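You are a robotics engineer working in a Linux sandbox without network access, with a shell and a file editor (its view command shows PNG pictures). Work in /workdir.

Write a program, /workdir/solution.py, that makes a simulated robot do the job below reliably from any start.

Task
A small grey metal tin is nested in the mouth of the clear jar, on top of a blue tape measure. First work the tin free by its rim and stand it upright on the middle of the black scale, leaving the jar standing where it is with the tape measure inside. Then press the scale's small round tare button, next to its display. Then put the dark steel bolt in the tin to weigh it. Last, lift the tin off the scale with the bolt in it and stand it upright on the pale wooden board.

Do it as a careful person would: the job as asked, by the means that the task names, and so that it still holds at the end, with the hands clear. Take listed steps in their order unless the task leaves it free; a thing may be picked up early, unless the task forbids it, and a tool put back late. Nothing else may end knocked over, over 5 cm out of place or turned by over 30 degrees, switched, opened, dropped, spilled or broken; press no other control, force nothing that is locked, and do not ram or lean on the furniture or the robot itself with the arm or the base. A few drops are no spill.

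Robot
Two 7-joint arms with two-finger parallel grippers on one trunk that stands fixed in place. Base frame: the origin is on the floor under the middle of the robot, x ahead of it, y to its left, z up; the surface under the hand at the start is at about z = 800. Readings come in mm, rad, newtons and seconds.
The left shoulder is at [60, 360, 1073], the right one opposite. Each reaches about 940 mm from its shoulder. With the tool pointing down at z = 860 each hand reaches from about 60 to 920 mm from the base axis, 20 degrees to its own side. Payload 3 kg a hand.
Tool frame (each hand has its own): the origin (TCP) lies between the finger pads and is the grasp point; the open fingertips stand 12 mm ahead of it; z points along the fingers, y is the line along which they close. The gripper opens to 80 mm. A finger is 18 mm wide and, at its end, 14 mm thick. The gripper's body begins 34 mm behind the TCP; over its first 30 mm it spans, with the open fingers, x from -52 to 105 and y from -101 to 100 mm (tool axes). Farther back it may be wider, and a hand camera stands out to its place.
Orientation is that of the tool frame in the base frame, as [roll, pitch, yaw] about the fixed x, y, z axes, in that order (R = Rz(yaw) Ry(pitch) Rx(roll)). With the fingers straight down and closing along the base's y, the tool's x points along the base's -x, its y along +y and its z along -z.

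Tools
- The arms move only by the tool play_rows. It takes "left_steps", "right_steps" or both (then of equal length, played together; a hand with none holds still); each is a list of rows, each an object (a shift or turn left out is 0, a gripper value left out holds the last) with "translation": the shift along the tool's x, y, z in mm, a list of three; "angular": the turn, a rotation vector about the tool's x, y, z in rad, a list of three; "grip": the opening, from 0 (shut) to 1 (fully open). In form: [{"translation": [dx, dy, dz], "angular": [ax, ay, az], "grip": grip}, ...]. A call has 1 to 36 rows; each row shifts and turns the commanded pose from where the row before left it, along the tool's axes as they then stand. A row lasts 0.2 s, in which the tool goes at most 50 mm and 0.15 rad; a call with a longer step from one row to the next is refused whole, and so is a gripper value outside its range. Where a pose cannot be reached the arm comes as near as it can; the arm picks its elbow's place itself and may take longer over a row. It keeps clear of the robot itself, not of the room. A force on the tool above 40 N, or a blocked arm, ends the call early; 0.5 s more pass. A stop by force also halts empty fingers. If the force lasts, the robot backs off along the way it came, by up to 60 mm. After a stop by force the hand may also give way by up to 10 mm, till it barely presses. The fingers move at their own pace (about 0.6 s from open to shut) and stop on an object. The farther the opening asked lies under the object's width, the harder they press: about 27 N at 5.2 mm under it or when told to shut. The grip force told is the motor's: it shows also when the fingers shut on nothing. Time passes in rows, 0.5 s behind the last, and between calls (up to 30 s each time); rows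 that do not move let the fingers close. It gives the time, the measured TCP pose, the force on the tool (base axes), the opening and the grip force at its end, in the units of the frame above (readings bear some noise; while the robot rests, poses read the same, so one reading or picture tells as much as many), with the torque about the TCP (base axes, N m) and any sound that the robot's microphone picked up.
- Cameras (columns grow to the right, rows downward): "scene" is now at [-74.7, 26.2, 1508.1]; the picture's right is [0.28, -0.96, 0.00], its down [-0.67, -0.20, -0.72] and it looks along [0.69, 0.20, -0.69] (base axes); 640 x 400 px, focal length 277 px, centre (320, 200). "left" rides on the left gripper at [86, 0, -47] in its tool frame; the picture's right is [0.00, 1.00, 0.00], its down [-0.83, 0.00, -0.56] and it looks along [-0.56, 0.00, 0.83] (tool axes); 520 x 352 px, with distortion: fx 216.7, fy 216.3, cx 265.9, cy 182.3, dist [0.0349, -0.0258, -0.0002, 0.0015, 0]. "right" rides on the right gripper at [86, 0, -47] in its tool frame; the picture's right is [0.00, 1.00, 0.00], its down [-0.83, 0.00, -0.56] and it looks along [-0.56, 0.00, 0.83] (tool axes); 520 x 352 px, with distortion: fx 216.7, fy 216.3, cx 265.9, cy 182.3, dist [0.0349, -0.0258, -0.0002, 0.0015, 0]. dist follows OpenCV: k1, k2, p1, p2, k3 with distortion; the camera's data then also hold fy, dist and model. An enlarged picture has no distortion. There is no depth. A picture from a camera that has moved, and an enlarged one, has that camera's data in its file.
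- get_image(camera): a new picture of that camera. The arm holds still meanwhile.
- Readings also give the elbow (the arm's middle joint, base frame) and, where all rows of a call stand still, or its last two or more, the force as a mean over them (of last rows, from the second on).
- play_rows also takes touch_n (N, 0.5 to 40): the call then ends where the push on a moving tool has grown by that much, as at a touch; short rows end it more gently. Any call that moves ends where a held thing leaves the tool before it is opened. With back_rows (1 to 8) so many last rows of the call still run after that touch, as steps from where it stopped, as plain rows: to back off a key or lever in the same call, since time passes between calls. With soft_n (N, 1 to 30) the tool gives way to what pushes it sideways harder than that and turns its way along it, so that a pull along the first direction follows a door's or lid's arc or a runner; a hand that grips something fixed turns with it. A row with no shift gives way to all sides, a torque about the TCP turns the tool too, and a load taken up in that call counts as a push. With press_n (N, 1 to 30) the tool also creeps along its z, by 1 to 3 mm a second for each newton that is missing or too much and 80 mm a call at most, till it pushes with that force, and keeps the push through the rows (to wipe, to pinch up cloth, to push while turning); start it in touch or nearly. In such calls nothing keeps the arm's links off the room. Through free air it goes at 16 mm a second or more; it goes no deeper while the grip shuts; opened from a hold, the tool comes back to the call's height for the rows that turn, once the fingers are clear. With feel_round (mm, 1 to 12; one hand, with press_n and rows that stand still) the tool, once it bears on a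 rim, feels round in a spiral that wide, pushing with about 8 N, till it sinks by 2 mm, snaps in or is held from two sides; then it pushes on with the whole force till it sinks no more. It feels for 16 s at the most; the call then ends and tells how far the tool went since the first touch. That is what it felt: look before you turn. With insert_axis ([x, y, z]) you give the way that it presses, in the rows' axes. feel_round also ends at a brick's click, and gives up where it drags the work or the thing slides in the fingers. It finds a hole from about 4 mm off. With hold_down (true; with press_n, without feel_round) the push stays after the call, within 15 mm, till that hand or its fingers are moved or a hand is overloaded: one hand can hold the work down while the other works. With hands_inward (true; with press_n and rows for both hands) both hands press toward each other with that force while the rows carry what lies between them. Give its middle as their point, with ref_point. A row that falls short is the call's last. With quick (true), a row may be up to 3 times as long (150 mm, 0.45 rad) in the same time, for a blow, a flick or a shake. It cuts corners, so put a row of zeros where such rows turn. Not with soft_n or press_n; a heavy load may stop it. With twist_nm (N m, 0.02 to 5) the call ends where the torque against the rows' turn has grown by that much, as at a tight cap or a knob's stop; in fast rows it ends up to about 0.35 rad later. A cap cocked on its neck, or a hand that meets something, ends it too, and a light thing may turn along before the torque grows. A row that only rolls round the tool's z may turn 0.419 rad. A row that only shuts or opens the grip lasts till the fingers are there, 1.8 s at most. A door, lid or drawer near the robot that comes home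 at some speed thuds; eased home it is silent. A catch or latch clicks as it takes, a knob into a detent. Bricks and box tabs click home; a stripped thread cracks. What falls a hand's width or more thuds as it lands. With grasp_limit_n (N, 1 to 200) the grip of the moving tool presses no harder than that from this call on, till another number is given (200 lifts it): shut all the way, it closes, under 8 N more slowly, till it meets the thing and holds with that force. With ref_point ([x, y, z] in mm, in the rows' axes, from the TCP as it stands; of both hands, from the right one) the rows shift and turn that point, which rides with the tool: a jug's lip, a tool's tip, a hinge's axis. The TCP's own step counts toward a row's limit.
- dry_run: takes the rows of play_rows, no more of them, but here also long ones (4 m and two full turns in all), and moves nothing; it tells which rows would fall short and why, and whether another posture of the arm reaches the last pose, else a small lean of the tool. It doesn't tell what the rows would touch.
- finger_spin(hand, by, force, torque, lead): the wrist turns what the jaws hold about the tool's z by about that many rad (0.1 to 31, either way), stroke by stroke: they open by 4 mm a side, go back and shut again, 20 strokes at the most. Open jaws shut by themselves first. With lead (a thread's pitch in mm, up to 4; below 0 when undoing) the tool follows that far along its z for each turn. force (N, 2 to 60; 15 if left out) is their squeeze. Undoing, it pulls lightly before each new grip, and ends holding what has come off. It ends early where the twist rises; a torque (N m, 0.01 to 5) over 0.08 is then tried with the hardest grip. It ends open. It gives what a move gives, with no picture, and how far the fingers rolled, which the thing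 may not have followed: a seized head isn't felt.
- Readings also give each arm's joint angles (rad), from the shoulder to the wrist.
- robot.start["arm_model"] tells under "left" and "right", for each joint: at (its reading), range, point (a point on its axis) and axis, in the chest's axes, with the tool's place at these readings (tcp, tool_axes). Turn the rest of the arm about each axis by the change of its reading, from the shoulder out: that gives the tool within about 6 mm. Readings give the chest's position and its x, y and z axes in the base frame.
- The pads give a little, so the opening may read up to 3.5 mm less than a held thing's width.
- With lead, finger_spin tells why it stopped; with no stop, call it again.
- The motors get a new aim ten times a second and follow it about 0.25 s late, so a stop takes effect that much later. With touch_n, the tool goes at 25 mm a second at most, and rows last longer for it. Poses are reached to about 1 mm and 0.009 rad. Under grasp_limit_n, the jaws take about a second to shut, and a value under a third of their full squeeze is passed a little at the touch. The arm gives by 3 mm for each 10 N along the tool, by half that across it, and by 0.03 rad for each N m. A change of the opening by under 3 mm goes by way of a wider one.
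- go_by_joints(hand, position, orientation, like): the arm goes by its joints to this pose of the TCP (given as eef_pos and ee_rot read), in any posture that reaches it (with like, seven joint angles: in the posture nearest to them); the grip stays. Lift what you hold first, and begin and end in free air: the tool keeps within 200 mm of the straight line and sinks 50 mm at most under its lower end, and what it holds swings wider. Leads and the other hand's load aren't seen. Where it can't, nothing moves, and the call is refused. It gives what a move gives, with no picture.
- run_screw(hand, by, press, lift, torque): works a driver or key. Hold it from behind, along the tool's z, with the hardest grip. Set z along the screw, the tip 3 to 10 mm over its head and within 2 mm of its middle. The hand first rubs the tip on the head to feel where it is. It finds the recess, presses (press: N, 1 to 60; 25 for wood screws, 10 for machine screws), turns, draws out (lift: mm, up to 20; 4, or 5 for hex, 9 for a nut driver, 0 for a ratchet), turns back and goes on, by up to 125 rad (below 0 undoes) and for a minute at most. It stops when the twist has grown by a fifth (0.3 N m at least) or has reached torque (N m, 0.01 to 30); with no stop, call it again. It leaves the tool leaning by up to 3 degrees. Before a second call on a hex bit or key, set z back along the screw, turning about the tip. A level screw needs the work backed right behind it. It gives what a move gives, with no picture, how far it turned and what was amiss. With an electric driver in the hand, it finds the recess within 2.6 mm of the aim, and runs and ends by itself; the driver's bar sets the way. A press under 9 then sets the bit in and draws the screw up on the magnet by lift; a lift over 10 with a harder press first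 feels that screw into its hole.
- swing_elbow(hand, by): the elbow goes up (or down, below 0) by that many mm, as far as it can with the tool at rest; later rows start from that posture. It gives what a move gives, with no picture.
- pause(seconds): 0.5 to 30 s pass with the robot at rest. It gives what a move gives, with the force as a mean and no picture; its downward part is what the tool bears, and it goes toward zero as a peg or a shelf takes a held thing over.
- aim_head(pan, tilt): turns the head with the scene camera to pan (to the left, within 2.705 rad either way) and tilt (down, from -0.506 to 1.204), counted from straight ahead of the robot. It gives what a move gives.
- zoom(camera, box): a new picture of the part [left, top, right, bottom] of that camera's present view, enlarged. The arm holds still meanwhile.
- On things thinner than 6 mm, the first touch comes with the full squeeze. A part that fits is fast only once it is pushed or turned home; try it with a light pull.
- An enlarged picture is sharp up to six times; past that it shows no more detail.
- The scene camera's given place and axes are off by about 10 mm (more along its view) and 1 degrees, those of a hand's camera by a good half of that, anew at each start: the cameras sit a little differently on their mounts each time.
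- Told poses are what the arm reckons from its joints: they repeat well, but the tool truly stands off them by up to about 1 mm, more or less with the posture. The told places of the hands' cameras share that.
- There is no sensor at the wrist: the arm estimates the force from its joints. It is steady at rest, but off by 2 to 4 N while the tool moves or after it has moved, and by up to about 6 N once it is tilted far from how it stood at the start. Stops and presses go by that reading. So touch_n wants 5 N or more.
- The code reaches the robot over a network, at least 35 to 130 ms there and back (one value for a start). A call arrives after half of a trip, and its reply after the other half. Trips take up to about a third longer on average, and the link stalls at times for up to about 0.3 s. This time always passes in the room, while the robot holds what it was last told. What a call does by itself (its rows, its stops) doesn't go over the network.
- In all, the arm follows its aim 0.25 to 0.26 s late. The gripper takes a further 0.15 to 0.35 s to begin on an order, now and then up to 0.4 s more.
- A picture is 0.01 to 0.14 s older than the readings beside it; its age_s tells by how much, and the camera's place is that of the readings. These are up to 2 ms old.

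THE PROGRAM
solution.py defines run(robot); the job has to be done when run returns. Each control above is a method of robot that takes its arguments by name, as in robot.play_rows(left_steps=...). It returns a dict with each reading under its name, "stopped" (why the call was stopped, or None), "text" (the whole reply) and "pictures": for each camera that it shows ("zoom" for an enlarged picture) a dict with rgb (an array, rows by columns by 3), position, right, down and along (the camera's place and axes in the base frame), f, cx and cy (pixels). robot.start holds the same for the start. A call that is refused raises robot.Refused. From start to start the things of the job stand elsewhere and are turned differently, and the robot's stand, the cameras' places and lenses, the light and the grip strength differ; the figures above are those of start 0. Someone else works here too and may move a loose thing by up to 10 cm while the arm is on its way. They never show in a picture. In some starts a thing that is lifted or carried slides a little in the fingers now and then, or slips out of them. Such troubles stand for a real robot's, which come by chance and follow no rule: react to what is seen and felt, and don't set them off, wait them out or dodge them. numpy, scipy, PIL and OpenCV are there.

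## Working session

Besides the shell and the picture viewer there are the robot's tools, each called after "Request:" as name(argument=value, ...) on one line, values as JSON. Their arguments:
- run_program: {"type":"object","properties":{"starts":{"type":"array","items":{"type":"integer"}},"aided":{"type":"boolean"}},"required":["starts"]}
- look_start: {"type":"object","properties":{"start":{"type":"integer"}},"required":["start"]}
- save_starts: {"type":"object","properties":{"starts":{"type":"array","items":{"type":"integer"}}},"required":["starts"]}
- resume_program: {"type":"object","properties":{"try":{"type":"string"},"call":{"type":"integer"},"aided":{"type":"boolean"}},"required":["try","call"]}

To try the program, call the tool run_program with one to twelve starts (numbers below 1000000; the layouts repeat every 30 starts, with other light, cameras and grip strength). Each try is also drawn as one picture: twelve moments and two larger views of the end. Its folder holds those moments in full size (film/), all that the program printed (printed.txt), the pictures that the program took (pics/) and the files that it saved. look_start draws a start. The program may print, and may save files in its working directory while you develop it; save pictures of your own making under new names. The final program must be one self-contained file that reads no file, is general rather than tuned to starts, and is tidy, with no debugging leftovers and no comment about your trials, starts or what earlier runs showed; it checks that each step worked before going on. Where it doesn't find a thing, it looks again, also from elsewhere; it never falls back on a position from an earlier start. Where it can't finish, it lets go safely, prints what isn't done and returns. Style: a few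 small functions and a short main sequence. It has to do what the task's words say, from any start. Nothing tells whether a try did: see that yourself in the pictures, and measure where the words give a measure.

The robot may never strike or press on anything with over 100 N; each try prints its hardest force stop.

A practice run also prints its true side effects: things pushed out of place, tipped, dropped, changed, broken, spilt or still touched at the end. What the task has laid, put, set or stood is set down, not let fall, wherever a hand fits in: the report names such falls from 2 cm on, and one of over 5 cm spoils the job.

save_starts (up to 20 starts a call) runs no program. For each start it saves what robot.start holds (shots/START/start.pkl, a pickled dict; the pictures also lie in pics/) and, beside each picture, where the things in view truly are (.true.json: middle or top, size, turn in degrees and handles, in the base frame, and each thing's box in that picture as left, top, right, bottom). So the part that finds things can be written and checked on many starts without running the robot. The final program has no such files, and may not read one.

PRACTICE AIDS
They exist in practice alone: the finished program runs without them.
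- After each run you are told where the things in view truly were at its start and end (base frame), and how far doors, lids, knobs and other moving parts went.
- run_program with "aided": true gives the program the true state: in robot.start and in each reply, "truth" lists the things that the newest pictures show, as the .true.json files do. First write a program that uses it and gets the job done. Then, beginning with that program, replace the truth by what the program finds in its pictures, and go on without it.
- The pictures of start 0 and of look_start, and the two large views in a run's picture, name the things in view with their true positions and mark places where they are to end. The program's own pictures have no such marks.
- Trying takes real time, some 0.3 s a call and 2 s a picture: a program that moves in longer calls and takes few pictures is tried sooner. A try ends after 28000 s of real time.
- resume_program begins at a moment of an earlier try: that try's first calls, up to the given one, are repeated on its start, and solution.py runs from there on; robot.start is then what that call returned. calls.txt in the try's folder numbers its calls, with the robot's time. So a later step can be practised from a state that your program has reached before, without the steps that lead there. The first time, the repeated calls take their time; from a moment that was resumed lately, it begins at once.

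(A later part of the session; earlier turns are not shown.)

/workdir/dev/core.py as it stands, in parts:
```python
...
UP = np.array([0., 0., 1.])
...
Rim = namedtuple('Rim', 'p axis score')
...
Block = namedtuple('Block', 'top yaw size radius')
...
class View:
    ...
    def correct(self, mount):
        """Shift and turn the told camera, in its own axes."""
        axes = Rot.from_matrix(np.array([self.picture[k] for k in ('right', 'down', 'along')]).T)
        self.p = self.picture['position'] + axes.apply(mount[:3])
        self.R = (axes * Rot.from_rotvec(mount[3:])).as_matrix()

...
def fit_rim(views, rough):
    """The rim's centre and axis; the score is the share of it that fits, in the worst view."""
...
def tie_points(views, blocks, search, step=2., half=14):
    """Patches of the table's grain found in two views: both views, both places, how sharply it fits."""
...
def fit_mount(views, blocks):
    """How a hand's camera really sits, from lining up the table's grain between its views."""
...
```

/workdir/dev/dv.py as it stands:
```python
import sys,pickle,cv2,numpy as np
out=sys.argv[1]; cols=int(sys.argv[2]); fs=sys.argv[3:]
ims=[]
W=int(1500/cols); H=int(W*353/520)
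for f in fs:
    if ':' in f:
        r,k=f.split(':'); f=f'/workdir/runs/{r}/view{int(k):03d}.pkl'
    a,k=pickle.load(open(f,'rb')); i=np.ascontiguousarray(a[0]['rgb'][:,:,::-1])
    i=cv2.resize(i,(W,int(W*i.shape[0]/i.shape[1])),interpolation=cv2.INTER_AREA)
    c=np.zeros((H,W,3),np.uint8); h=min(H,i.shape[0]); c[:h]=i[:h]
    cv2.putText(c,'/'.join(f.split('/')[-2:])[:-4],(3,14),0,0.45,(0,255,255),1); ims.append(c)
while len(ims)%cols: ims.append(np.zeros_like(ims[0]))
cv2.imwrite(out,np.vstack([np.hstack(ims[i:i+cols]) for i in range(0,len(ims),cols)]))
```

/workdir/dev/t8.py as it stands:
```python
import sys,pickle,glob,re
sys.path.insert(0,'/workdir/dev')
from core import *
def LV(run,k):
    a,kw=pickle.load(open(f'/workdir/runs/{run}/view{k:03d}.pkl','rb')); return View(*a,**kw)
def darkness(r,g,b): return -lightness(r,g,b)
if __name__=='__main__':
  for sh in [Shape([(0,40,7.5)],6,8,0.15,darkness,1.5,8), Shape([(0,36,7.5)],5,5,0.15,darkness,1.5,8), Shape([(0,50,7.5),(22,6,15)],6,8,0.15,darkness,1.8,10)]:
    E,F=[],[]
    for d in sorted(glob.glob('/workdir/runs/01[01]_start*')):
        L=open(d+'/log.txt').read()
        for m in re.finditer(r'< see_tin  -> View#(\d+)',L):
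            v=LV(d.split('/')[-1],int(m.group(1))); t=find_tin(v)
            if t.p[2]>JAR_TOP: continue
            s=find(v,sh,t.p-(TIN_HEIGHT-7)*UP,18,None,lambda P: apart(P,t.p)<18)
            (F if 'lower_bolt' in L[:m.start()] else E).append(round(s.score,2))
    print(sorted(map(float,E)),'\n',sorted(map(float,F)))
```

Request:
run_program(starts=[202,203,206,207,208,209,210,211])

```text
start 202: the program ran to its end; ended at 331 s after 185 calls; force stops 0; side effects: none; picture: runs/015_start202/film.png
truly, at the start (base frame, mm): small tin middle [759.0, -126.0, 906.0], turned -90.0 degrees; kitchen scale pan top [618.0, 160.0, 818.0], turned -90.0 degrees; kitchen scale tare button middle [514.0, 105.0, 819.0], slid to -0.0 (shut 0.0, open 2.0); bolt middle [796.0, 143.0, 806.0], turned 166.0 degrees; cage base board middle [579.0, -274.0, 807.0], turned 1.0 degrees; bottle cap middle [839.0, -331.0, 995.0], turned -70.0 degrees; kitchen scale middle [600.0, 160.0, 809.0], turned -90.0 degrees; water bottle middle [839.0, -331.0, 899.0], turned -70.0 degrees
truly, at the end (base frame, mm): small tin middle [581.0, -278.0, 850.0], turned -2.0 degrees; kitchen scale pan top [618.0, 160.0, 818.0], turned -90.0 degrees; kitchen scale tare button middle [514.0, 105.0, 819.0], slid to -0.0 (shut 0.0, open 2.0); bolt middle [576.0, -293.0, 825.0], turned 73.0 degrees; cage base board middle [579.0, -274.0, 807.0], turned 1.0 degrees; bottle cap middle [839.0, -331.0, 995.0], turned -70.0 degrees; kitchen scale middle [600.0, 160.0, 809.0], turned -90.0 degrees; water bottle middle [839.0, -331.0, 899.0], turned -70.0 degrees
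truly, parts that move: kitchen scale tare button slides from 0 (shut) to 2 (open) mm: -0 at the start, -0 to 1.5 on the way, -0 at the end; row of wire tips turns from 0 (shut) to 120 (open) degrees: -0 at the start, -0 to -0 on the way, -0 at the end; row of wire ends turns from 0 (shut) to 100 (open) degrees: -0 at the start, -0 to -0 on the way, -0 at the end; row of wire ends turns from 0 (shut) to 100 (open) degrees: -0 at the start, -0 to -0 on the way, -0 at the end; row of wire tips turns from 0 (shut) to 120 (open) degrees: -0 at the start, -0 to -0 on the way, -0 at the end; row of wire tips turns from 0 (shut) to 120 (open) degrees: -0 at the start, -0 to -0 on the way, -0 at the end; row of wire ends turns from 0 (shut) to 100 (open) degrees: 0 at the start, 0 to 0 on the way, 0 at the end; row of wire tips turns from 0 (shut) to 120 (open) degrees: -0 at the start, -0 to -0 on the way, -0 at the end
Not done: standing the tin on the board (the bolt is not seen in the tin).
time 331.1 calls 185 views 45

start 203: the program ran to its end; ended at 164 s after 99 calls; force stops 0; side effects: oil tin tipped; oil tin was dropped, not set down; picture: runs/015_start203/film.png
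truly, at the start (base frame, mm): small tin middle [810.0, -176.0, 906.0], turned -90.0 degrees; kitchen scale pan top [668.0, 110.0, 818.0], turned -90.0 degrees; kitchen scale tare button middle [564.0, 55.0, 819.0], slid to -0.0 (shut 0.0, open 2.0); bolt middle [849.0, 9.0, 806.0], turned 153.0 degrees; cage base board middle [604.0, -178.0, 807.0], turned 100.0 degrees
truly, at the end (base frame, mm): small tin middle [807.0, 180.0, 837.0], turned -95.0 degrees; kitchen scale pan top [668.0, 110.0, 818.0], turned -90.0 degrees; kitchen scale tare button middle [564.0, 55.0, 819.0], slid to -0.0 (shut 0.0, open 2.0); bolt middle [642.0, 349.0, 806.0], turned 157.0 degrees; cage base board middle [604.0, -178.0, 807.0], turned 100.0 degrees; bottle cap middle [889.0, -381.0, 995.0], turned -70.0 degrees
truly, parts that move: kitchen scale tare button slides from 0 (shut) to 2 (open) mm: -0 at the start, -0 to -0 on the way, -0 at the end; row of wire ends turns from 0 (shut) to 100 (open) degrees: -0 at the start, -0 to -0 on the way, -0 at the end; long-nose pliers handle turns from 0 (shut) to 30 (open) degrees: 0 at the start, 0 to 0 on the way, 0 at the end; row of wire tips turns from 0 (shut) to 120 (open) degrees: -0 at the start, -0 to -0 on the way, -0 at the end; row of wire tips turns from 0 (shut) to 120 (open) degrees: -0 at the start, -0 to -0 on the way, -0 at the end; row of wire tips turns from 0 (shut) to 120 (open) degrees: -0 at the start, -0 to -0 on the way, -0 at the end
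Not done: standing the tin on the scale, taring the scale, weighing the bolt in the tin, standing the tin on the board (the tin is nowhere to be seen).
time 164.3 calls 99 views 31

start 206: the program ran to its end; ended at 300 s after 172 calls; force stops 0; side effects: none; picture: runs/015_start206/film.png
truly, at the start (base frame, mm): small tin middle [809.0, -126.0, 906.0], turned -90.0 degrees; kitchen scale pan top [668.0, 160.0, 818.0], turned -90.0 degrees; kitchen scale tare button middle [564.0, 105.0, 819.0], slid to -0.0 (shut 0.0, open 2.0); bolt middle [864.0, 122.0, 806.0], turned 177.0 degrees; cage base board middle [600.0, -112.0, 807.0], turned -94.0 degrees; bottle cap middle [889.0, -331.0, 995.0], turned -70.0 degrees; brush jar middle [810.0, -130.0, 860.0], turned -90.0 degrees; tape measure middle [810.0, -130.0, 837.0], turned -90.0 degrees; water bottle middle [889.0, -331.0, 899.0], turned -70.0 degrees; kitchen scale middle [650.0, 160.0, 809.0], turned -90.0 degrees; wire frame middle [917.0, -330.0, 812.0], turned -92.0 degrees; wire frame middle [913.0, -331.0, 808.0], turned -92.0 degrees; wire frame middle [923.0, -322.0, 814.0], turned -84.0 degrees; wire frame middle [921.0, -328.0, 810.0], turned -84.0 degrees
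truly, at the end (base frame, mm): small tin middle [602.0, -113.0, 850.0], turned -40.0 degrees; kitchen scale pan top [668.0, 160.0, 818.0], turned -90.0 degrees; kitchen scale tare button middle [564.0, 105.0, 819.0], slid to -0.0 (shut 0.0, open 2.0); bolt middle [609.0, -109.0, 825.0], turned 90.0 degrees; cage base board middle [600.0, -112.0, 807.0], turned -94.0 degrees; bottle cap middle [889.0, -331.0, 995.0], turned -70.0 degrees; kitchen scale middle [650.0, 160.0, 809.0], turned -90.0 degrees
truly, parts that move: kitchen scale tare button slides from 0 (shut) to 2 (open) mm: -0 at the start, -0 to 1.5 on the way, -0 at the end; row of wire ends turns from 0 (shut) to 100 (open) degrees: -0 at the start, -0 to -0 on the way, -0 at the end; row of wire tips turns from 0 (shut) to 120 (open) degrees: -0 at the start, -0 to -0 on the way, -0 at the end; long-nose pliers handle turns from 0 (shut) to 30 (open) degrees: 0 at the start, 0 to 0 on the way, 0 at the end; row of wire ends turns from 0 (shut) to 100 (open) degrees: 0 at the start, 0 to 0 on the way, 0 at the end; row of wire tips turns from 0 (shut) to 120 (open) degrees: -0 at the start, -0 to -0 on the way, -0 at the end; row of wire tips turns from 0 (shut) to 120 (open) degrees: -0 at the start, -0 to -0 on the way, -0 at the end
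Done.
time 300.3 calls 172 views 44

start 207: the program ran to its end; ended at 115 s after 64 calls; force stops 0; side effects: none; picture: runs/015_start207/film.png
truly, at the start (base frame, mm): small tin middle [810.0, -126.0, 906.0], turned -90.0 degrees; kitchen scale pan top [668.0, 160.0, 818.0], turned -90.0 degrees; kitchen scale tare button middle [564.0, 105.0, 819.0], slid to -0.0 (shut 0.0, open 2.0); bolt middle [818.0, 17.0, 806.0], turned -13.0 degrees; cage base board middle [615.0, -317.0, 807.0], turned 4.0 degrees; kitchen scale middle [650.0, 160.0, 809.0], turned -90.0 degrees
truly, at the end (base frame, mm): small tin middle [810.0, -126.0, 906.0], turned -90.0 degrees; kitchen scale pan top [668.0, 160.0, 818.0], turned -90.0 degrees; kitchen scale tare button middle [564.0, 105.0, 819.0], slid to -0.0 (shut 0.0, open 2.0); bolt middle [753.0, 181.0, 823.0], turned 100.0 degrees; cage base board middle [615.0, -317.0, 807.0], turned 4.0 degrees; bottle cap middle [889.0, -331.0, 995.0], turned -70.0 degrees; kitchen scale middle [650.0, 160.0, 809.0], turned -90.0 degrees
truly, parts that move: kitchen scale tare button slides from 0 (shut) to 2 (open) mm: -0 at the start, -0 to -0 on the way, -0 at the end; long-nose pliers handle turns from 0 (shut) to 30 (open) degrees: 0 at the start, 0 to 0 on the way, 0 at the end; row of wire tips turns from 0 (shut) to 120 (open) degrees: -0 at the start, -0 to -0 on the way, -0 at the end; row of wire tips turns from 0 (shut) to 120 (open) degrees: -0 at the start, -0 to -0 on the way, -0 at the end; row of wire ends turns from 0 (shut) to 100 (open) degrees: -0 at the start, -0 to -0 on the way, -0 at the end
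Not done: picking up the bolt, standing the tin on the scale, taring the scale, weighing the bolt in the tin, standing the tin on the board (the bolt is nowhere to be seen).
time 114.7 calls 64 views 24

start 208: the program ran to its end; ended at 290 s after 161 calls; force stops 0; side effects: none; picture: runs/015_start208/film.png
truly, at the start (base frame, mm): small tin middle [759.0, -126.0, 906.0], turned -90.0 degrees; kitchen scale pan top [618.0, 160.0, 818.0], turned -90.0 degrees; kitchen scale tare button middle [514.0, 105.0, 819.0], slid to -0.0 (shut 0.0, open 2.0); bolt middle [785.0, 156.0, 806.0], turned 137.0 degrees; cage base board middle [550.0, -91.0, 807.0], turned -79.0 degrees; bottle cap middle [839.0, -331.0, 995.0], turned -70.0 degrees; brush jar middle [760.0, -130.0, 860.0], turned -90.0 degrees; water bottle middle [839.0, -331.0, 899.0], turned -70.0 degrees; tape measure middle [760.0, -130.0, 837.0], turned -90.0 degrees; kitchen scale middle [600.0, 160.0, 809.0], turned -90.0 degrees; wire frame middle [867.0, -330.0, 812.0], turned -92.0 degrees; wire frame middle [873.0, -322.0, 814.0], turned -84.0 degrees; wire frame middle [863.0, -331.0, 808.0], turned -92.0 degrees; wire frame middle [871.0, -328.0, 810.0], turned -84.0 degrees; wire frame middle [868.0, -332.0, 805.0], turned -91.0 degrees; wire frame middle [863.0, -327.0, 801.0], turned -91.0 degrees
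truly, at the end (base frame, mm): small tin middle [553.0, -94.0, 850.0], turned -13.0 degrees; kitchen scale pan top [618.0, 160.0, 818.0], turned -90.0 degrees; kitchen scale tare button middle [514.0, 105.0, 819.0], slid to -0.0 (shut 0.0, open 2.0); bolt middle [558.0, -105.0, 825.0], turned -93.0 degrees; cage base board middle [550.0, -91.0, 807.0], turned -79.0 degrees; bottle cap middle [839.0, -331.0, 995.0], turned -70.0 degrees; kitchen scale middle [600.0, 160.0, 809.0], turned -90.0 degrees; water bottle middle [839.0, -331.0, 899.0], turned -70.0 degrees
truly, parts that move: kitchen scale tare button slides from 0 (shut) to 2 (open) mm: -0 at the start, -0 to 1.5 on the way, -0 at the end; row of wire tips turns from 0 (shut) to 120 (open) degrees: -0 at the start, -0 to -0 on the way, -0 at the end; row of wire ends turns from 0 (shut) to 100 (open) degrees: -0 at the start, -0 to -0 on the way, -0 at the end; row of wire ends turns from 0 (shut) to 100 (open) degrees: -0 at the start, -0 to -0 on the way, -0 at the end; row of wire tips turns from 0 (shut) to 120 (open) degrees: -0 at the start, -0 to -0 on the way, -0 at the end; row of wire ends turns from 0 (shut) to 100 (open) degrees: 0 at the start, 0 to 0 on the way, 0 at the end; row of wire tips turns from 0 (shut) to 120 (open) degrees: -0 at the start, -0 to -0 on the way, -0 at the end; row of wire ends turns from 0 (shut) to 100 (open) degrees: -0 at the start, -0 to -0 on the way, -0 at the end
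Done.
time 289.9 calls 161 views 43

start 209: the program ran to its end; ended at 208 s after 122 calls; force stops 0; side effects: none; picture: runs/015_start209/film.png
truly, at the start (base frame, mm): small tin middle [810.0, -126.0, 906.0], turned -90.0 degrees; kitchen scale pan top [668.0, 160.0, 818.0], turned -90.0 degrees; kitchen scale tare button middle [564.0, 105.0, 819.0], slid to -0.0 (shut 0.0, open 2.0); bolt middle [796.0, 90.0, 806.0], turned -138.0 degrees; cage base board middle [626.0, -158.0, 807.0], turned -82.0 degrees; bottle cap middle [889.0, -331.0, 995.0], turned -70.0 degrees; kitchen scale middle [650.0, 160.0, 809.0], turned -90.0 degrees
truly, at the end (base frame, mm): small tin middle [671.0, 162.0, 853.0], turned -68.0 degrees; kitchen scale pan top [668.0, 160.0, 818.0], turned -90.0 degrees; kitchen scale tare button middle [564.0, 105.0, 819.0], slid to -0.0 (shut 0.0, open 2.0); bolt middle [693.0, 209.0, 824.0], turned 100.0 degrees; cage base board middle [626.0, -158.0, 807.0], turned -82.0 degrees; bottle cap middle [889.0, -331.0, 995.0], turned -70.0 degrees; kitchen scale middle [650.0, 160.0, 809.0], turned -90.0 degrees
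truly, parts that move: kitchen scale tare button slides from 0 (shut) to 2 (open) mm: -0 at the start, -0 to 1.4 on the way, -0 at the end; row of wire ends turns from 0 (shut) to 100 (open) degrees: -0 at the start, -0 to -0 on the way, -0 at the end; row of wire tips turns from 0 (shut) to 120 (open) degrees: -0 at the start, -0 to -0 on the way, -0 at the end; long-nose pliers handle turns from 0 (shut) to 30 (open) degrees: 0 at the start, 0 to 0 on the way, 0 at the end; row of wire tips turns from 0 (shut) to 120 (open) degrees: -0 at the start, -0 to -0 on the way, -0 at the end; row of wire tips turns from 0 (shut) to 120 (open) degrees: -0 at the start, -0 to -0 on the way, -0 at the end; row of wire tips turns from 0 (shut) to 120 (open) degrees: -0 at the start, -0 to -0 on the way, -0 at the end
Not done: weighing the bolt in the tin, standing the tin on the board (there is no clear way to the bolt).
time 208.3 calls 122 views 35

start 210: the program ran to its end; ended at 300 s after 172 calls; force stops 0; side effects: none; picture: runs/015_start210/film.png
truly, at the start (base frame, mm): small tin middle [810.0, -126.0, 906.0], turned -90.0 degrees; kitchen scale pan top [668.0, 160.0, 818.0], turned -90.0 degrees; kitchen scale tare button middle [564.0, 105.0, 819.0], slid to -0.0 (shut 0.0, open 2.0); bolt middle [856.0, 78.0, 806.0], turned 173.0 degrees; cage base board middle [608.0, -81.0, 807.0], turned 85.0 degrees; bottle cap middle [889.0, -331.0, 995.0], turned -70.0 degrees; kitchen scale middle [650.0, 160.0, 809.0], turned -90.0 degrees; brush jar middle [810.0, -130.0, 860.0], turned -90.0 degrees; water bottle middle [889.0, -331.0, 899.0], turned -70.0 degrees; tape measure middle [810.0, -130.0, 837.0], turned -90.0 degrees
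truly, at the end (base frame, mm): small tin middle [609.0, -80.0, 850.0], turned 41.0 degrees; kitchen scale pan top [668.0, 160.0, 818.0], turned -90.0 degrees; kitchen scale tare button middle [564.0, 105.0, 819.0], slid to -0.0 (shut 0.0, open 2.0); bolt middle [602.0, -83.0, 825.0], turned -53.0 degrees; cage base board middle [608.0, -81.0, 807.0], turned 85.0 degrees; bottle cap middle [889.0, -331.0, 995.0], turned -70.0 degrees; kitchen scale middle [650.0, 160.0, 809.0], turned -90.0 degrees
truly, parts that move: kitchen scale tare button slides from 0 (shut) to 2 (open) mm: -0 at the start, -0 to 1.4 on the way, -0 at the end; row of wire ends turns from 0 (shut) to 100 (open) degrees: -0 at the start, -0 to -0 on the way, -0 at the end; row of wire tips turns from 0 (shut) to 120 (open) degrees: -0 at the start, -0 to -0 on the way, -0 at the end; long-nose pliers handle turns from 0 (shut) to 30 (open) degrees: 0 at the start, 0 to 0 on the way, 0 at the end; row of wire ends turns from 0 (shut) to 100 (open) degrees: 0 at the start, 0 to 0 on the way, 0 at the end; row of wire tips turns from 0 (shut) to 120 (open) degrees: -0 at the start, -0 to -0 on the way, -0 at the end; row of wire tips turns from 0 (shut) to 120 (open) degrees: -0 at the start, -0 to -0 on the way, -0 at the end
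Done.
time 300.0 calls 172 views 44

start 211: the program ran to its end; ended at 174 s after 107 calls; force stops 0; side effects: oil tin was dropped, not set down; brush jar was to be left alone; small tin was let fall 14 cm into its place; picture: runs/015_start211/film.png
truly, at the start (base frame, mm): small tin middle [809.0, -76.0, 906.0], turned -90.0 degrees; kitchen scale pan top [668.0, 210.0, 818.0], turned -90.0 degrees; kitchen scale tare button middle [564.0, 155.0, 819.0], slid to -0.0 (shut 0.0, open 2.0); bolt middle [799.0, 116.0, 806.0], turned -12.0 degrees; cage base board middle [588.0, -114.0, 807.0], turned 91.0 degrees; bottle cap middle [889.0, -281.0, 995.0], turned -70.0 degrees; brush jar middle [810.0, -80.0, 860.0], turned -90.0 degrees; water bottle middle [889.0, -281.0, 899.0], turned -70.0 degrees; tape measure middle [810.0, -80.0, 837.0], turned -90.0 degrees; kitchen scale middle [650.0, 210.0, 809.0], turned -90.0 degrees
truly, at the end (base frame, mm): small tin middle [795.0, 8.0, 835.0], turned -84.0 degrees; kitchen scale pan top [668.0, 210.0, 818.0], turned -90.0 degrees; kitchen scale tare button middle [564.0, 155.0, 819.0], slid to -0.0 (shut 0.0, open 2.0); bolt middle [650.0, 448.0, 806.0], turned -12.0 degrees; cage base board middle [588.0, -114.0, 807.0], turned 91.0 degrees; kitchen scale middle [650.0, 210.0, 809.0], turned -90.0 degrees
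truly, parts that move: kitchen scale tare button slides from 0 (shut) to 2 (open) mm: -0 at the start, -0 to -0 on the way, -0 at the end; long-nose pliers handle turns from 0 (shut) to 30 (open) degrees: 0 at the start, 0 to 0 on the way, 0 at the end; row of wire tips turns from 0 (shut) to 120 (open) degrees: -0 at the start, -0 to -0 on the way, -0 at the end; row of wire ends turns from 0 (shut) to 100 (open) degrees: -0 at the start, -0 to -0 on the way, -0 at the end
Not done: standing the tin on the scale, taring the scale, weighing the bolt in the tin, standing the tin on the board (there is no clear way to the tin).
time 173.5 calls 107 views 26
```

```bash
cd /workdir; for r in 202 207 209 211; do echo == $r; grep -E "INJECT|find_bolt|holds_bolt|fit_rim|SOUND" runs/015_start$r/log.txt | tail -7 | cut -c1-190; done; python3 dev/dv.py viz/m.png 3 015_start202:44 015_start207:{16,17} 015_start209:34 015_start211:{24,25}
```

```text
== 202
 149  274.2       = fit_rim (View#36) Rim([618.8 157.8 885. ], tilt 0.0@0, 0.76) -> Rim([618.2 158.6 887.6], tilt 0.9@95, 1.00) [0.0s]
 152  276.7       = fit_rim (View#36, View#37) Rim([618.2 158.6 887.6], tilt 0.9@95, 1.00) -> Rim([618.  158.4 888.6], tilt 2.5@-144, 0.90) [0.1s]
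 158  285.2       INJECT tin_to_board 0.21 4
 165  296.1       = fit_rim (View#40) Rim([608.   30.6 870. ], tilt 0.0@0, 0.72) -> Rim([608.4  31.  877.3], tilt 10.8@83, 0.99) [0.0s]
 168  298.6       = fit_rim (View#40, View#41) Rim([608.4  31.  877.3], tilt 10.8@83, 0.99) -> Rim([608.2  27.9 877.8], tilt 16.9@-91, 0.98) [0.0s]
 183  324.6       = fit_rim (View#44) Rim([ 578.8 -277.9  875. ], tilt 0.0@0, 0.84) -> Rim([ 579.7 -278.4  884.6], tilt 1.8@-175, 1.00) [0.0s]
 183  324.6   = holds_bolt View#44 Rim([ 579.7 -278.4  884.6], tilt 1.8@-175, 1.00) -> False [0.0s]
== 207
  50   79.4       = find_bolt  View#17 -> Spot([918.6 422.5 805. ], 328.0, 0.59) [2.1s]
  52   84.3       = find_bolt  View#18 -> Spot([422.4 -79.6 805. ], 56.0, 0.54) [2.2s]
  54   88.7       = find_bolt  View#19 -> Spot([463.2  90.  805. ], 260.0, 0.59) [2.1s]
  56   93.1       = find_bolt  View#20 -> Spot([462.  270.4 805. ], 274.0, 0.54) [2.0s]
  58   98.5       = find_bolt  View#21 -> Spot([998.2 118.4 805. ], 198.0, 0.60) [2.0s]
  60  102.9       = find_bolt  View#22 -> Spot([911.2 -43.8 805. ], 98.0, 0.61) [2.0s]
  62  107.1       = find_bolt  View#23 -> Spot([984.4 170.8 805. ], 168.0, 0.58) [1.9s]
== 209
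  97  152.4       = fit_rim (View#27) Rim([669.2 163.8 895. ], tilt 0.0@0, 0.78) -> Rim([669.5 162.9 887.5], tilt 2.9@-117, 1.00) [0.0s]
 108  174.9       INJECT weigh_bolt 0.61 10
 112  183.6         = find_bolt  View#30 -> Spot([519.9 156.7 805. ], 268.0, 0.56) [1.9s]
 114  187.3         = find_bolt  View#31 -> Spot([869.7 445.3 805. ], 178.0, 0.57) [2.1s]
 116  192.2         = find_bolt  View#32 -> Spot([724.2 138.2 823. ], 296.0, 0.62) [2.1s]
 118  196.5         = find_bolt  View#33 -> Spot([455.4  84.  805. ], 252.0, 0.60) [2.1s]
 120  200.8         = find_bolt  View#34 -> Spot([693.  209.8 823. ], 186.0, 0.67) [1.9s]
== 211
  66   98.5     INJECT take_bolt 0.65 13
  70  108.0       = find_bolt  View#18 -> Spot([689.5 350.3 805. ], 56.0, 0.84) [0.7s]
  73  112.7       = find_bolt  View#19 -> Spot([688.3 349.7 805. ], 56.0, 0.85) [0.3s]
  85  134.6       = fit_rim (View#21) Rim([808.4 -70.1 920. ], tilt 0.0@0, 0.77) -> Rim([808.5 -70.1 935.9], tilt 6.8@108, 1.00) [0.0s]
  88  136.9       = fit_rim (View#21, View#22) Rim([808.5 -70.1 935.9], tilt 6.8@108, 1.00) -> Rim([808.3 -70.3 935.8], tilt 7.1@122, 0.51) [0.1s]
  94  145.4       INJECT tin_to_scale 0.41 8
 101  155.6       = fit_rim (View#25) Rim([794.1   8.1 870. ], tilt 0.0@0, 0.66) -> Rim([795.2   8.8 866.3], tilt 0.3@-88, 0.97) [0.0s]
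```

View /workdir/viz/m.png

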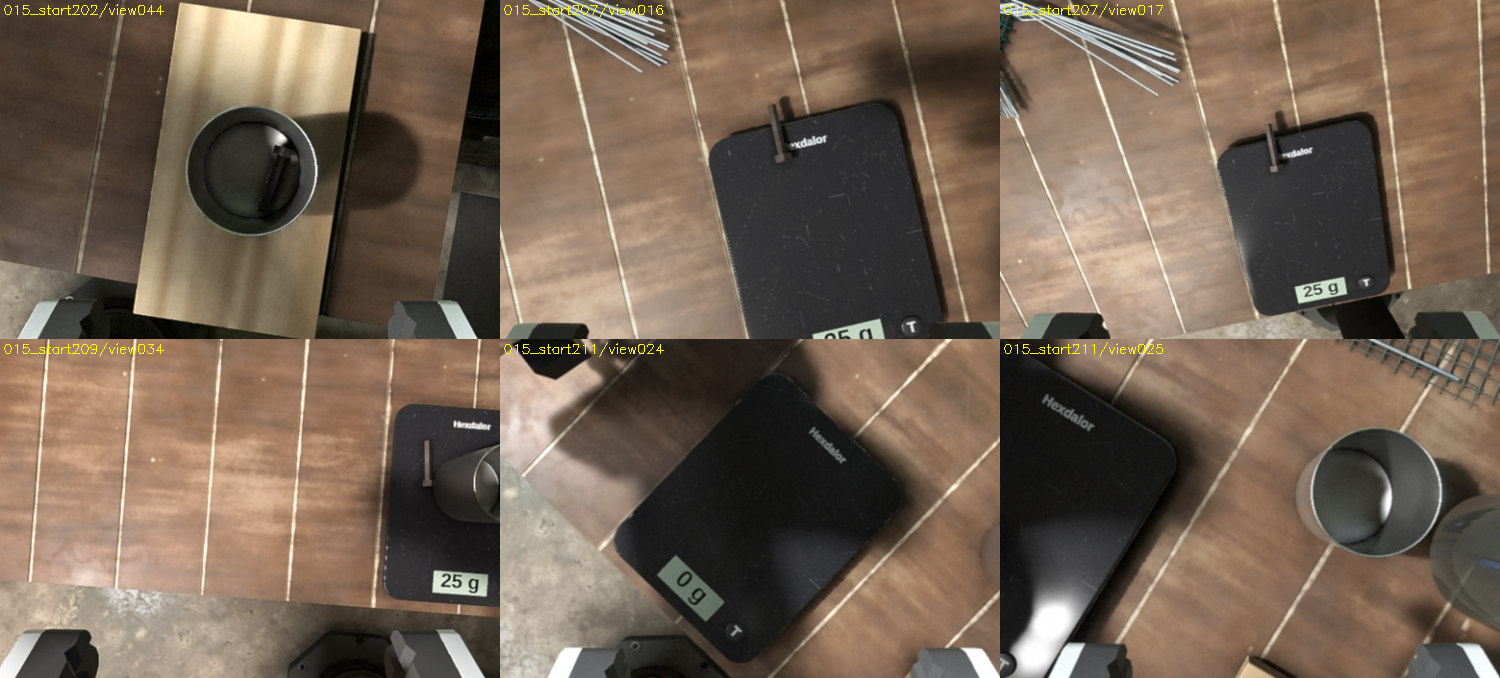

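```bash
cd /workdir; sed -n 1,32p runs/015_start211/log.txt | cut -c1-200; sed -n '/> tin_to_scale/,/INJECT tin_to/p' runs/015_start211/log.txt | cut -c1-210; grep -h "= fit_mount" runs/01[2-5]*/log.txt | awk '{$1="";$2="";print}' | cut -c1-100 | tail -28; python3 dev/dv.py viz/m.png 3 015_start211:{3,4,5,6,21,22}
```

```text
   0    0.0 > survey 
   2    1.3   = find_scale View#2 -> Spot([648.  205.3 818. ], 0.8, 0.91) [0.9s]
   2    1.3   = find_board View#2 -> Spot([ 596.  -125.3  815. ], 92.8, 0.66) [0.7s]
   2    1.3   > calibrate right
   4    7.4     . r 19  [ 719.9 -282.2 1066. ] R(h -90, lean 20) w 80.0 F [-1.  0.  0.] 
   6    9.0     . r 5  [ 759.5 -206.6 1120. ] R(h -90, lean 10) w 80.0 F [-2. -2.  0.] 
   8   13.6     . r 20  [ 720.6 -123.9 1112.5] R(h 20, lean 34) w 80.0 F [-1.  1.  1.] 
   9   13.6     = fit_mount (View#3, View#4, View#5, View#6)  -> [-5.56, -2.33, 0.73, 0.46, 0.02, -0.08] [0.4s]
   9   13.6   < calibrate  -> (View#3, View#4, View#5, View#6) 
   9   13.6   = spot_rim (View#5, View#6) -> Rim([810. -70. 930.], tilt 0.0@0, 0.58) [0.8s]
   9   13.6   > see_tin  right [810. -70. 940.]
  10   16.4     . r 5  [ 769.8  -85.8 1051.9] R(h 21, lean 34) w 80.0 F [0. 1. 0.] 
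  11   16.4     = spot_rim (View#7) -> Rim([808. -70. 930.], tilt 0.0@0, 0.82) [0.1s]
  11   16.4     = fit_rim (View#7) Rim([808. -70. 930.], tilt 0.0@0, 0.82) -> Rim([808.4 -70.1 936.7], tilt 7.0@100, 0.91) [0.0s]
  11   16.4   < see_tin  -> View#7 
  11   16.4   > see_board  right
  12   18.8     . r 8  [ 557.3 -142.1 1059.1] R(h 23, lean 34) w 80.0 F [-0.  1. -0.] 
  13   18.8     = find_board View#8 -> Spot([ 588.  -113.3  815. ], 91.2, 0.92) [0.5s]
  13   18.8   < see_board  -> [ 588.  -113.3  815. ] 
  13   18.8   > park right
  14   24.5     . r 23  [ 481.4 -419.8 1120. ] R(h -90, lean 0) w 80.0 F [-0. -1.  0.] 
  14   24.5 > take_bolt 
  14   24.5   > calibrate left
  16   29.2     . l 20  [ 720.   281.8 1066. ] R(h 90, lean 20) w 80.0 F [ 2. -1.  1.] 
  18   30.9     . l 5  [ 760.5  206.4 1122.2] R(h 90, lean 10) w 80.0 F [ 1. -0.  1.] 
  20   35.5     . l 20  [ 719.1  124.7 1113.9] R(h -20, lean 34) w 80.0 F [ 0. -2.  1.] 
  21   35.5     = fit_mount (View#9, View#10, View#11, View#12)  -> [-3.48, -0.23, -6.51, -0.08, 0.09, -0.32] [0.5s]
  21   35.5   < calibrate  -> (View#9, View#10, View#11, View#12) 
  21   35.5   > see_scale  left
  22   38.0     . l 7  [ 605.8  215.8 1051.4] R(h -15, lean 34) w 80.0 F [-0.  0.  1.] 
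  23   38.0     = find_scale View#13 -> Spot([650.7 209.3 818. ], 0.0, 0.90) [0.8s]
  23   38.0   < see_scale  -> [668.7 209.3 818. ] 
  81  125.5 > tin_to_scale 
  81  125.5   > move_tin   'scale' [7] 18.0
  81  125.5     > see_scale  right
  82  131.3       . r 26  [ 618.5  180.1 1049.9] R(h 44, lean 34) w 80.0 F [-0.  1.  1.] 
  83  131.3       = find_scale View#20 -> Spot([652. 212. 818.], -0.8, 0.85) [0.7s]
  83  131.3     < see_scale  -> [670.  211.7 818. ] 
  83  131.3     > see_tin  right [808.4 -70.1 936.7]
  84  134.6       . r 9  [ 769.   -85.2 1050. ] R(h 21, lean 34) w 80.0 F [0. 1. 1.] 
  85  134.6       = spot_rim (View#21) -> Rim([808.4 -70.1 920. ], tilt 0.0@0, 0.77) [0.1s]
  85  134.6       = fit_rim (View#21) Rim([808.4 -70.1 920. ], tilt 0.0@0, 0.77) -> Rim([808.5 -70.1 935.9], tilt 6.8@108, 1.00) [0.0s]
  85  134.6     < see_tin  -> View#21 
  85  134.6     > pinch_tin  View#21
  86  134.6       = choose right 'the tin' [30] 40  -> ([ 821.7 -104.2  927.9], R(h 21, lean 26)) [0.0s]
  87  136.9       . r 5  [ 820.9 -104.6  982.1] R(h 21, lean 26) w 40.0 F [-0.  1. -1.] 
  88  136.9       = fit_rim (View#21, View#22) Rim([808.5 -70.1 935.9], tilt 6.8@108, 1.00) -> Rim([808.3 -70.3 935.8], tilt 7.1@122, 0.51) [0.1s]
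  89  136.9       = choose right 'the tin' [30] 40  -> ([ 821.8 -105.   932.3], R(h 21, lean 28)) [0.0s]
  90  138.0       . r 2  [ 820.2 -102.4  965.1] R(h 21, lean 28) w 40.0 F [-0.  0.  0.] 
  91  142.8       . r 21 {'touch_n': 7} [ 821.9 -104.6  932.5] R(h 21, lean 28) w 40.0 F [-1.  1.  0.] 
  91  142.8       = feel right [ 821.8 -105.   932.3] 7 932.3 -> False [0.0s]
  92  143.9       . r 1  [ 822.2 -105.4  932.4] R(h 22, lean 28) w 6.4 F [-0. -1.  3.] 
  93  145.4       . r 5  [ 820.6 -102.6  957.1] R(h 21, lean 28) w 5.8 F [-1.  1. -2.] 
  93  145.4     < pinch_tin  -> True 
  93  145.4     > stand_tin  'scale' [7] 18.0
  94  145.4       = choose right 'scale' [15] 24  -> ([694.9 185.1 880.4], R(h 43, lean 26)) [0.0s]
  94  145.4       INJECT tin_to_scale 0.41 8
  = fit_mount (View#3, View#4, View#5, View#6) -> [0.43, 3.66, -19.38, 0.54, 0.58, 0.07] [0.4s]
  = fit_mount (View#9, View#10, View#11, View#12) -> [-9.57, 5.24, -15.43, 0.44, 0.14, -0.32] [0.5s]
  = fit_mount (View#3, View#4, View#5, View#6) -> [1.14, -3.01, -1.97, -0.03, -0.44, -0.33] [0.4s]
  = fit_mount (View#9, View#10, View#11, View#12) -> [-4.93, -3.12, 5.64, -0.28, -0.6, -0.1] [0.5s]
  = fit_mount (View#3, View#4, View#5, View#6) -> [-2.11, -0.85, 4.76, -0.11, 0.27, 0.02] [0.4s]
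  = fit_mount (View#9, View#10, View#11, View#12) -> [-2.93, -0.01, 9.71, -0.1, 0.06, 0.3] [0.5s]
  = fit_mount (View#3, View#4, View#5, View#6) -> [-0.86, 0.52, -0.55, 0.42, -0.15, -0.4] [0.4s]
  = fit_mount (View#9, View#10, View#11, View#12) -> [-6.39, -5.9, 6.86, -0.34, -0.61, 0.53] [0.5s]
  = fit_mount (View#3, View#4, View#5, View#6) -> [0.24, 7.7, -1.81, -0.49, 0.1, -0.1] [0.4s]
  = fit_mount (View#9, View#10, View#11, View#12) -> [1.58, 1.84, -0.5, 0.25, 0.36, 0.06] [0.5s]
  = fit_mount (View#3, View#4, View#5, View#6) -> [-1.2, 2.47, 9.93, -0.11, 0.12, 0.23] [0.4s]
  = fit_mount (View#9, View#10, View#11, View#12) -> [0.17, -3.54, 3.9, 0.25, 0.17, -0.12] [0.5s]
  = fit_mount (View#3, View#4, View#5, View#6) -> [0.84, -2.2, -2.27, 0.03, -0.41, -0.33] [0.4s]
  = fit_mount (View#9, View#10, View#11, View#12) -> [-5.63, -3.0, 5.23, -0.27, -0.5, -0.1] [0.5s]
  = fit_mount (View#3, View#4, View#5, View#6) -> [-2.17, -0.58, 5.19, -0.07, 0.29, 0.07] [0.4s]
  = fit_mount (View#9, View#10, View#11, View#12) -> [-3.04, 0.56, 10.07, -0.03, 0.06, 0.28] [0.4s]
  = fit_mount (View#3, View#4, View#5, View#6) -> [-1.27, 1.87, 10.27, -0.17, 0.11, 0.19] [0.4s]
  = fit_mount (View#9, View#10, View#11, View#12) -> [0.64, -2.69, 4.31, 0.34, 0.13, -0.26] [0.4s]
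  = fit_mount (View#3, View#4, View#5, View#6) -> [-1.43, -3.53, -7.44, -0.18, 0.09, -0.02] [0.5s]
  = fit_mount (View#9, View#10, View#11, View#12) -> [-3.3, -2.71, 8.04, 0.14, 0.24, 0.19] [0.5s]
  = fit_mount (View#3, View#4, View#5, View#6) -> [1.27, 3.26, -4.96, -0.15, -0.62, 0.02] [0.5s]
  = fit_mount (View#9, View#10, View#11, View#12) -> [2.56, 2.55, 5.14, 0.02, 0.17, -0.15] [0.6s]
  = fit_mount (View#3, View#4, View#5, View#6) -> [0.33, -0.13, 0.12, 0.12, -0.2, 0.3] [0.3s]
  = fit_mount (View#9, View#10, View#11, View#12) -> [1.16, 1.14, 2.91, 0.03, 0.22, -0.07] [0.5s]
  = fit_mount (View#3, View#4, View#5, View#6) -> [-2.03, 2.17, 3.04, 0.72, -0.05, -0.27] [0.4s]
  = fit_mount (View#9, View#10, View#11, View#12) -> [1.0, -0.79, -1.68, 0.24, 0.29, 0.07] [0.4s]
  = fit_mount (View#3, View#4, View#5, View#6) -> [-5.56, -2.33, 0.73, 0.46, 0.02, -0.08] [0.4s]
  = fit_mount (View#9, View#10, View#11, View#12) -> [-3.48, -0.23, -6.51, -0.08, 0.09, -0.32] [0.5s
```

View /workdir/viz/m.png

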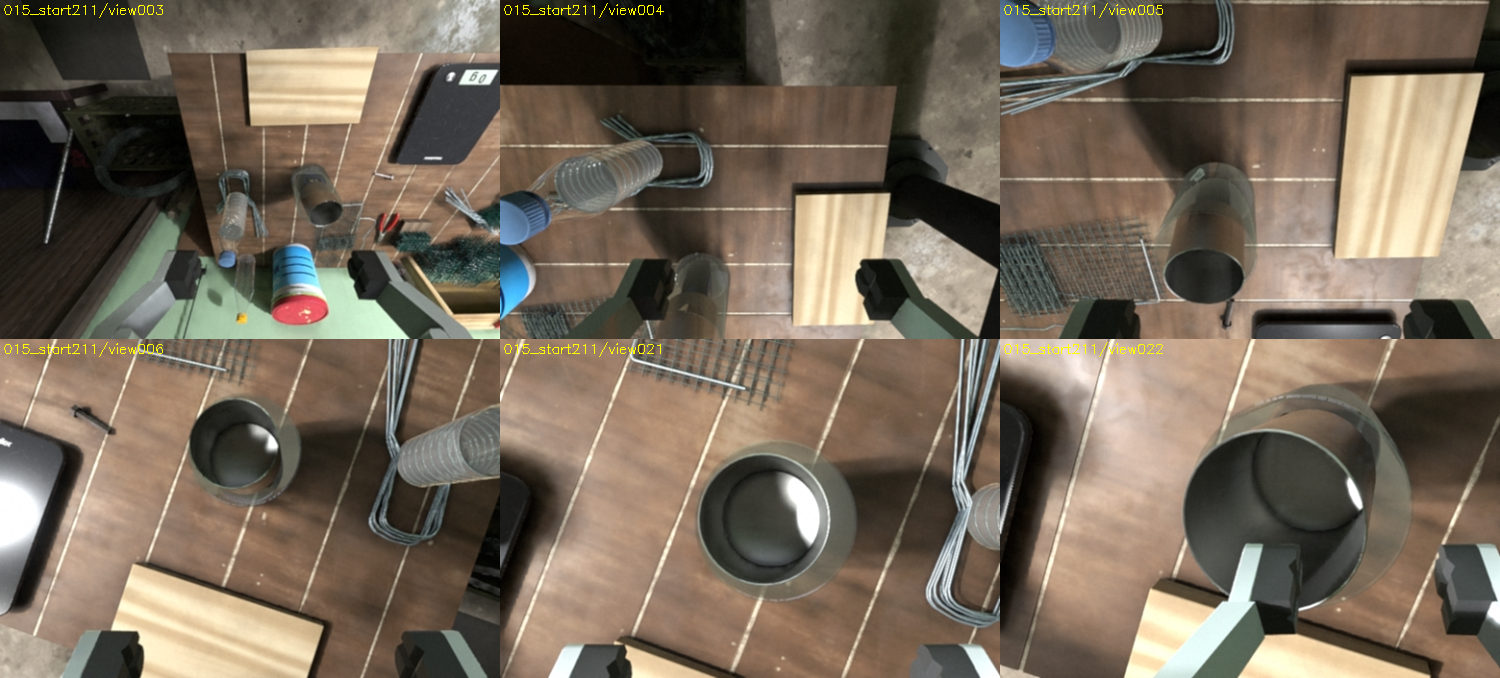

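```bash
cd /workdir; cat > dev/t29.py <<'EOF'
import sys
sys.path.insert(0,'/workdir/dev')
from t8 import *
np.set_printoptions(precision=2,suppress=True,linewidth=200)
r='015_start211'
vs=[LV(r,k) for k in (3,4,5,6)]
blocks=[Block(np.array([648,205,818.]),0.8,(220,170),0),Block(np.array([596,-125,815.]),92.8,(240,140),0)]
m=fit_mount(vs,blocks); print(m[:3],np.degrees(m[3:]))
ties=list(tie_points(vs,blocks,4)); import collections
print(collections.Counter(t[0] for t in ties))
a,b=LV(r,21),LV(r,22)
for v in (a,b,LV(r,7),LV(r,6),LV(r,5)):
    v.correct(m); t=fit_rim([v],Rim(np.array([808.5,-70,937]),UP,0)); print(v.p,v.picture['f'],t)
print(fit_rim([a,b],Rim(np.array([808.5,-70,936]),UP,0)))
EOF
python3 dev/t29.py
```

```text
[-5.56 -2.33  0.73] [ 0.46  0.02 -0.08]
Counter({(0, 1): 24, (0, 3): 21, (2, 3): 17, (0, 2): 15, (1, 2): 12, (1, 3): 12})
[ 811.54  -62.08 1137.27] 375.2 Rim(p=array([809.14, -71.09, 935.86]), axis=array([ 0.06, -0.03,  1.  ]), score=np.float64(1.0))
[ 875.    -78.03 1061.44] 357.4 Rim(p=array([807.54, -71.12, 936.01]), axis=array([-0.  ,  0.13,  0.99]), score=np.float64(0.8586956521739131))
[ 811.97  -62.58 1139.26] 372.5 Rim(p=array([808.43, -69.98, 936.64]), axis=array([-0.02,  0.13,  0.99]), score=np.float64(0.9083333333333333))
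[ 763.34 -102.39 1199.36] 338.5 Rim(p=array([809.07, -71.03, 938.07]), axis=array([0.02, 0.08, 1.  ]), score=np.float64(0.8))
[ 766.25 -284.62 1180.16] 354.2 Rim(p=array([809.03, -69.03, 936.79]), axis=array([-0.02,  0.11,  0.99]), score=np.float64(0.7833333333333333))
Rim(p=array([808.27, -70.4 , 935.8 ]), axis=array([-0.07,  0.09,  0.99]), score=np.float64(0.5217391304347826))
```

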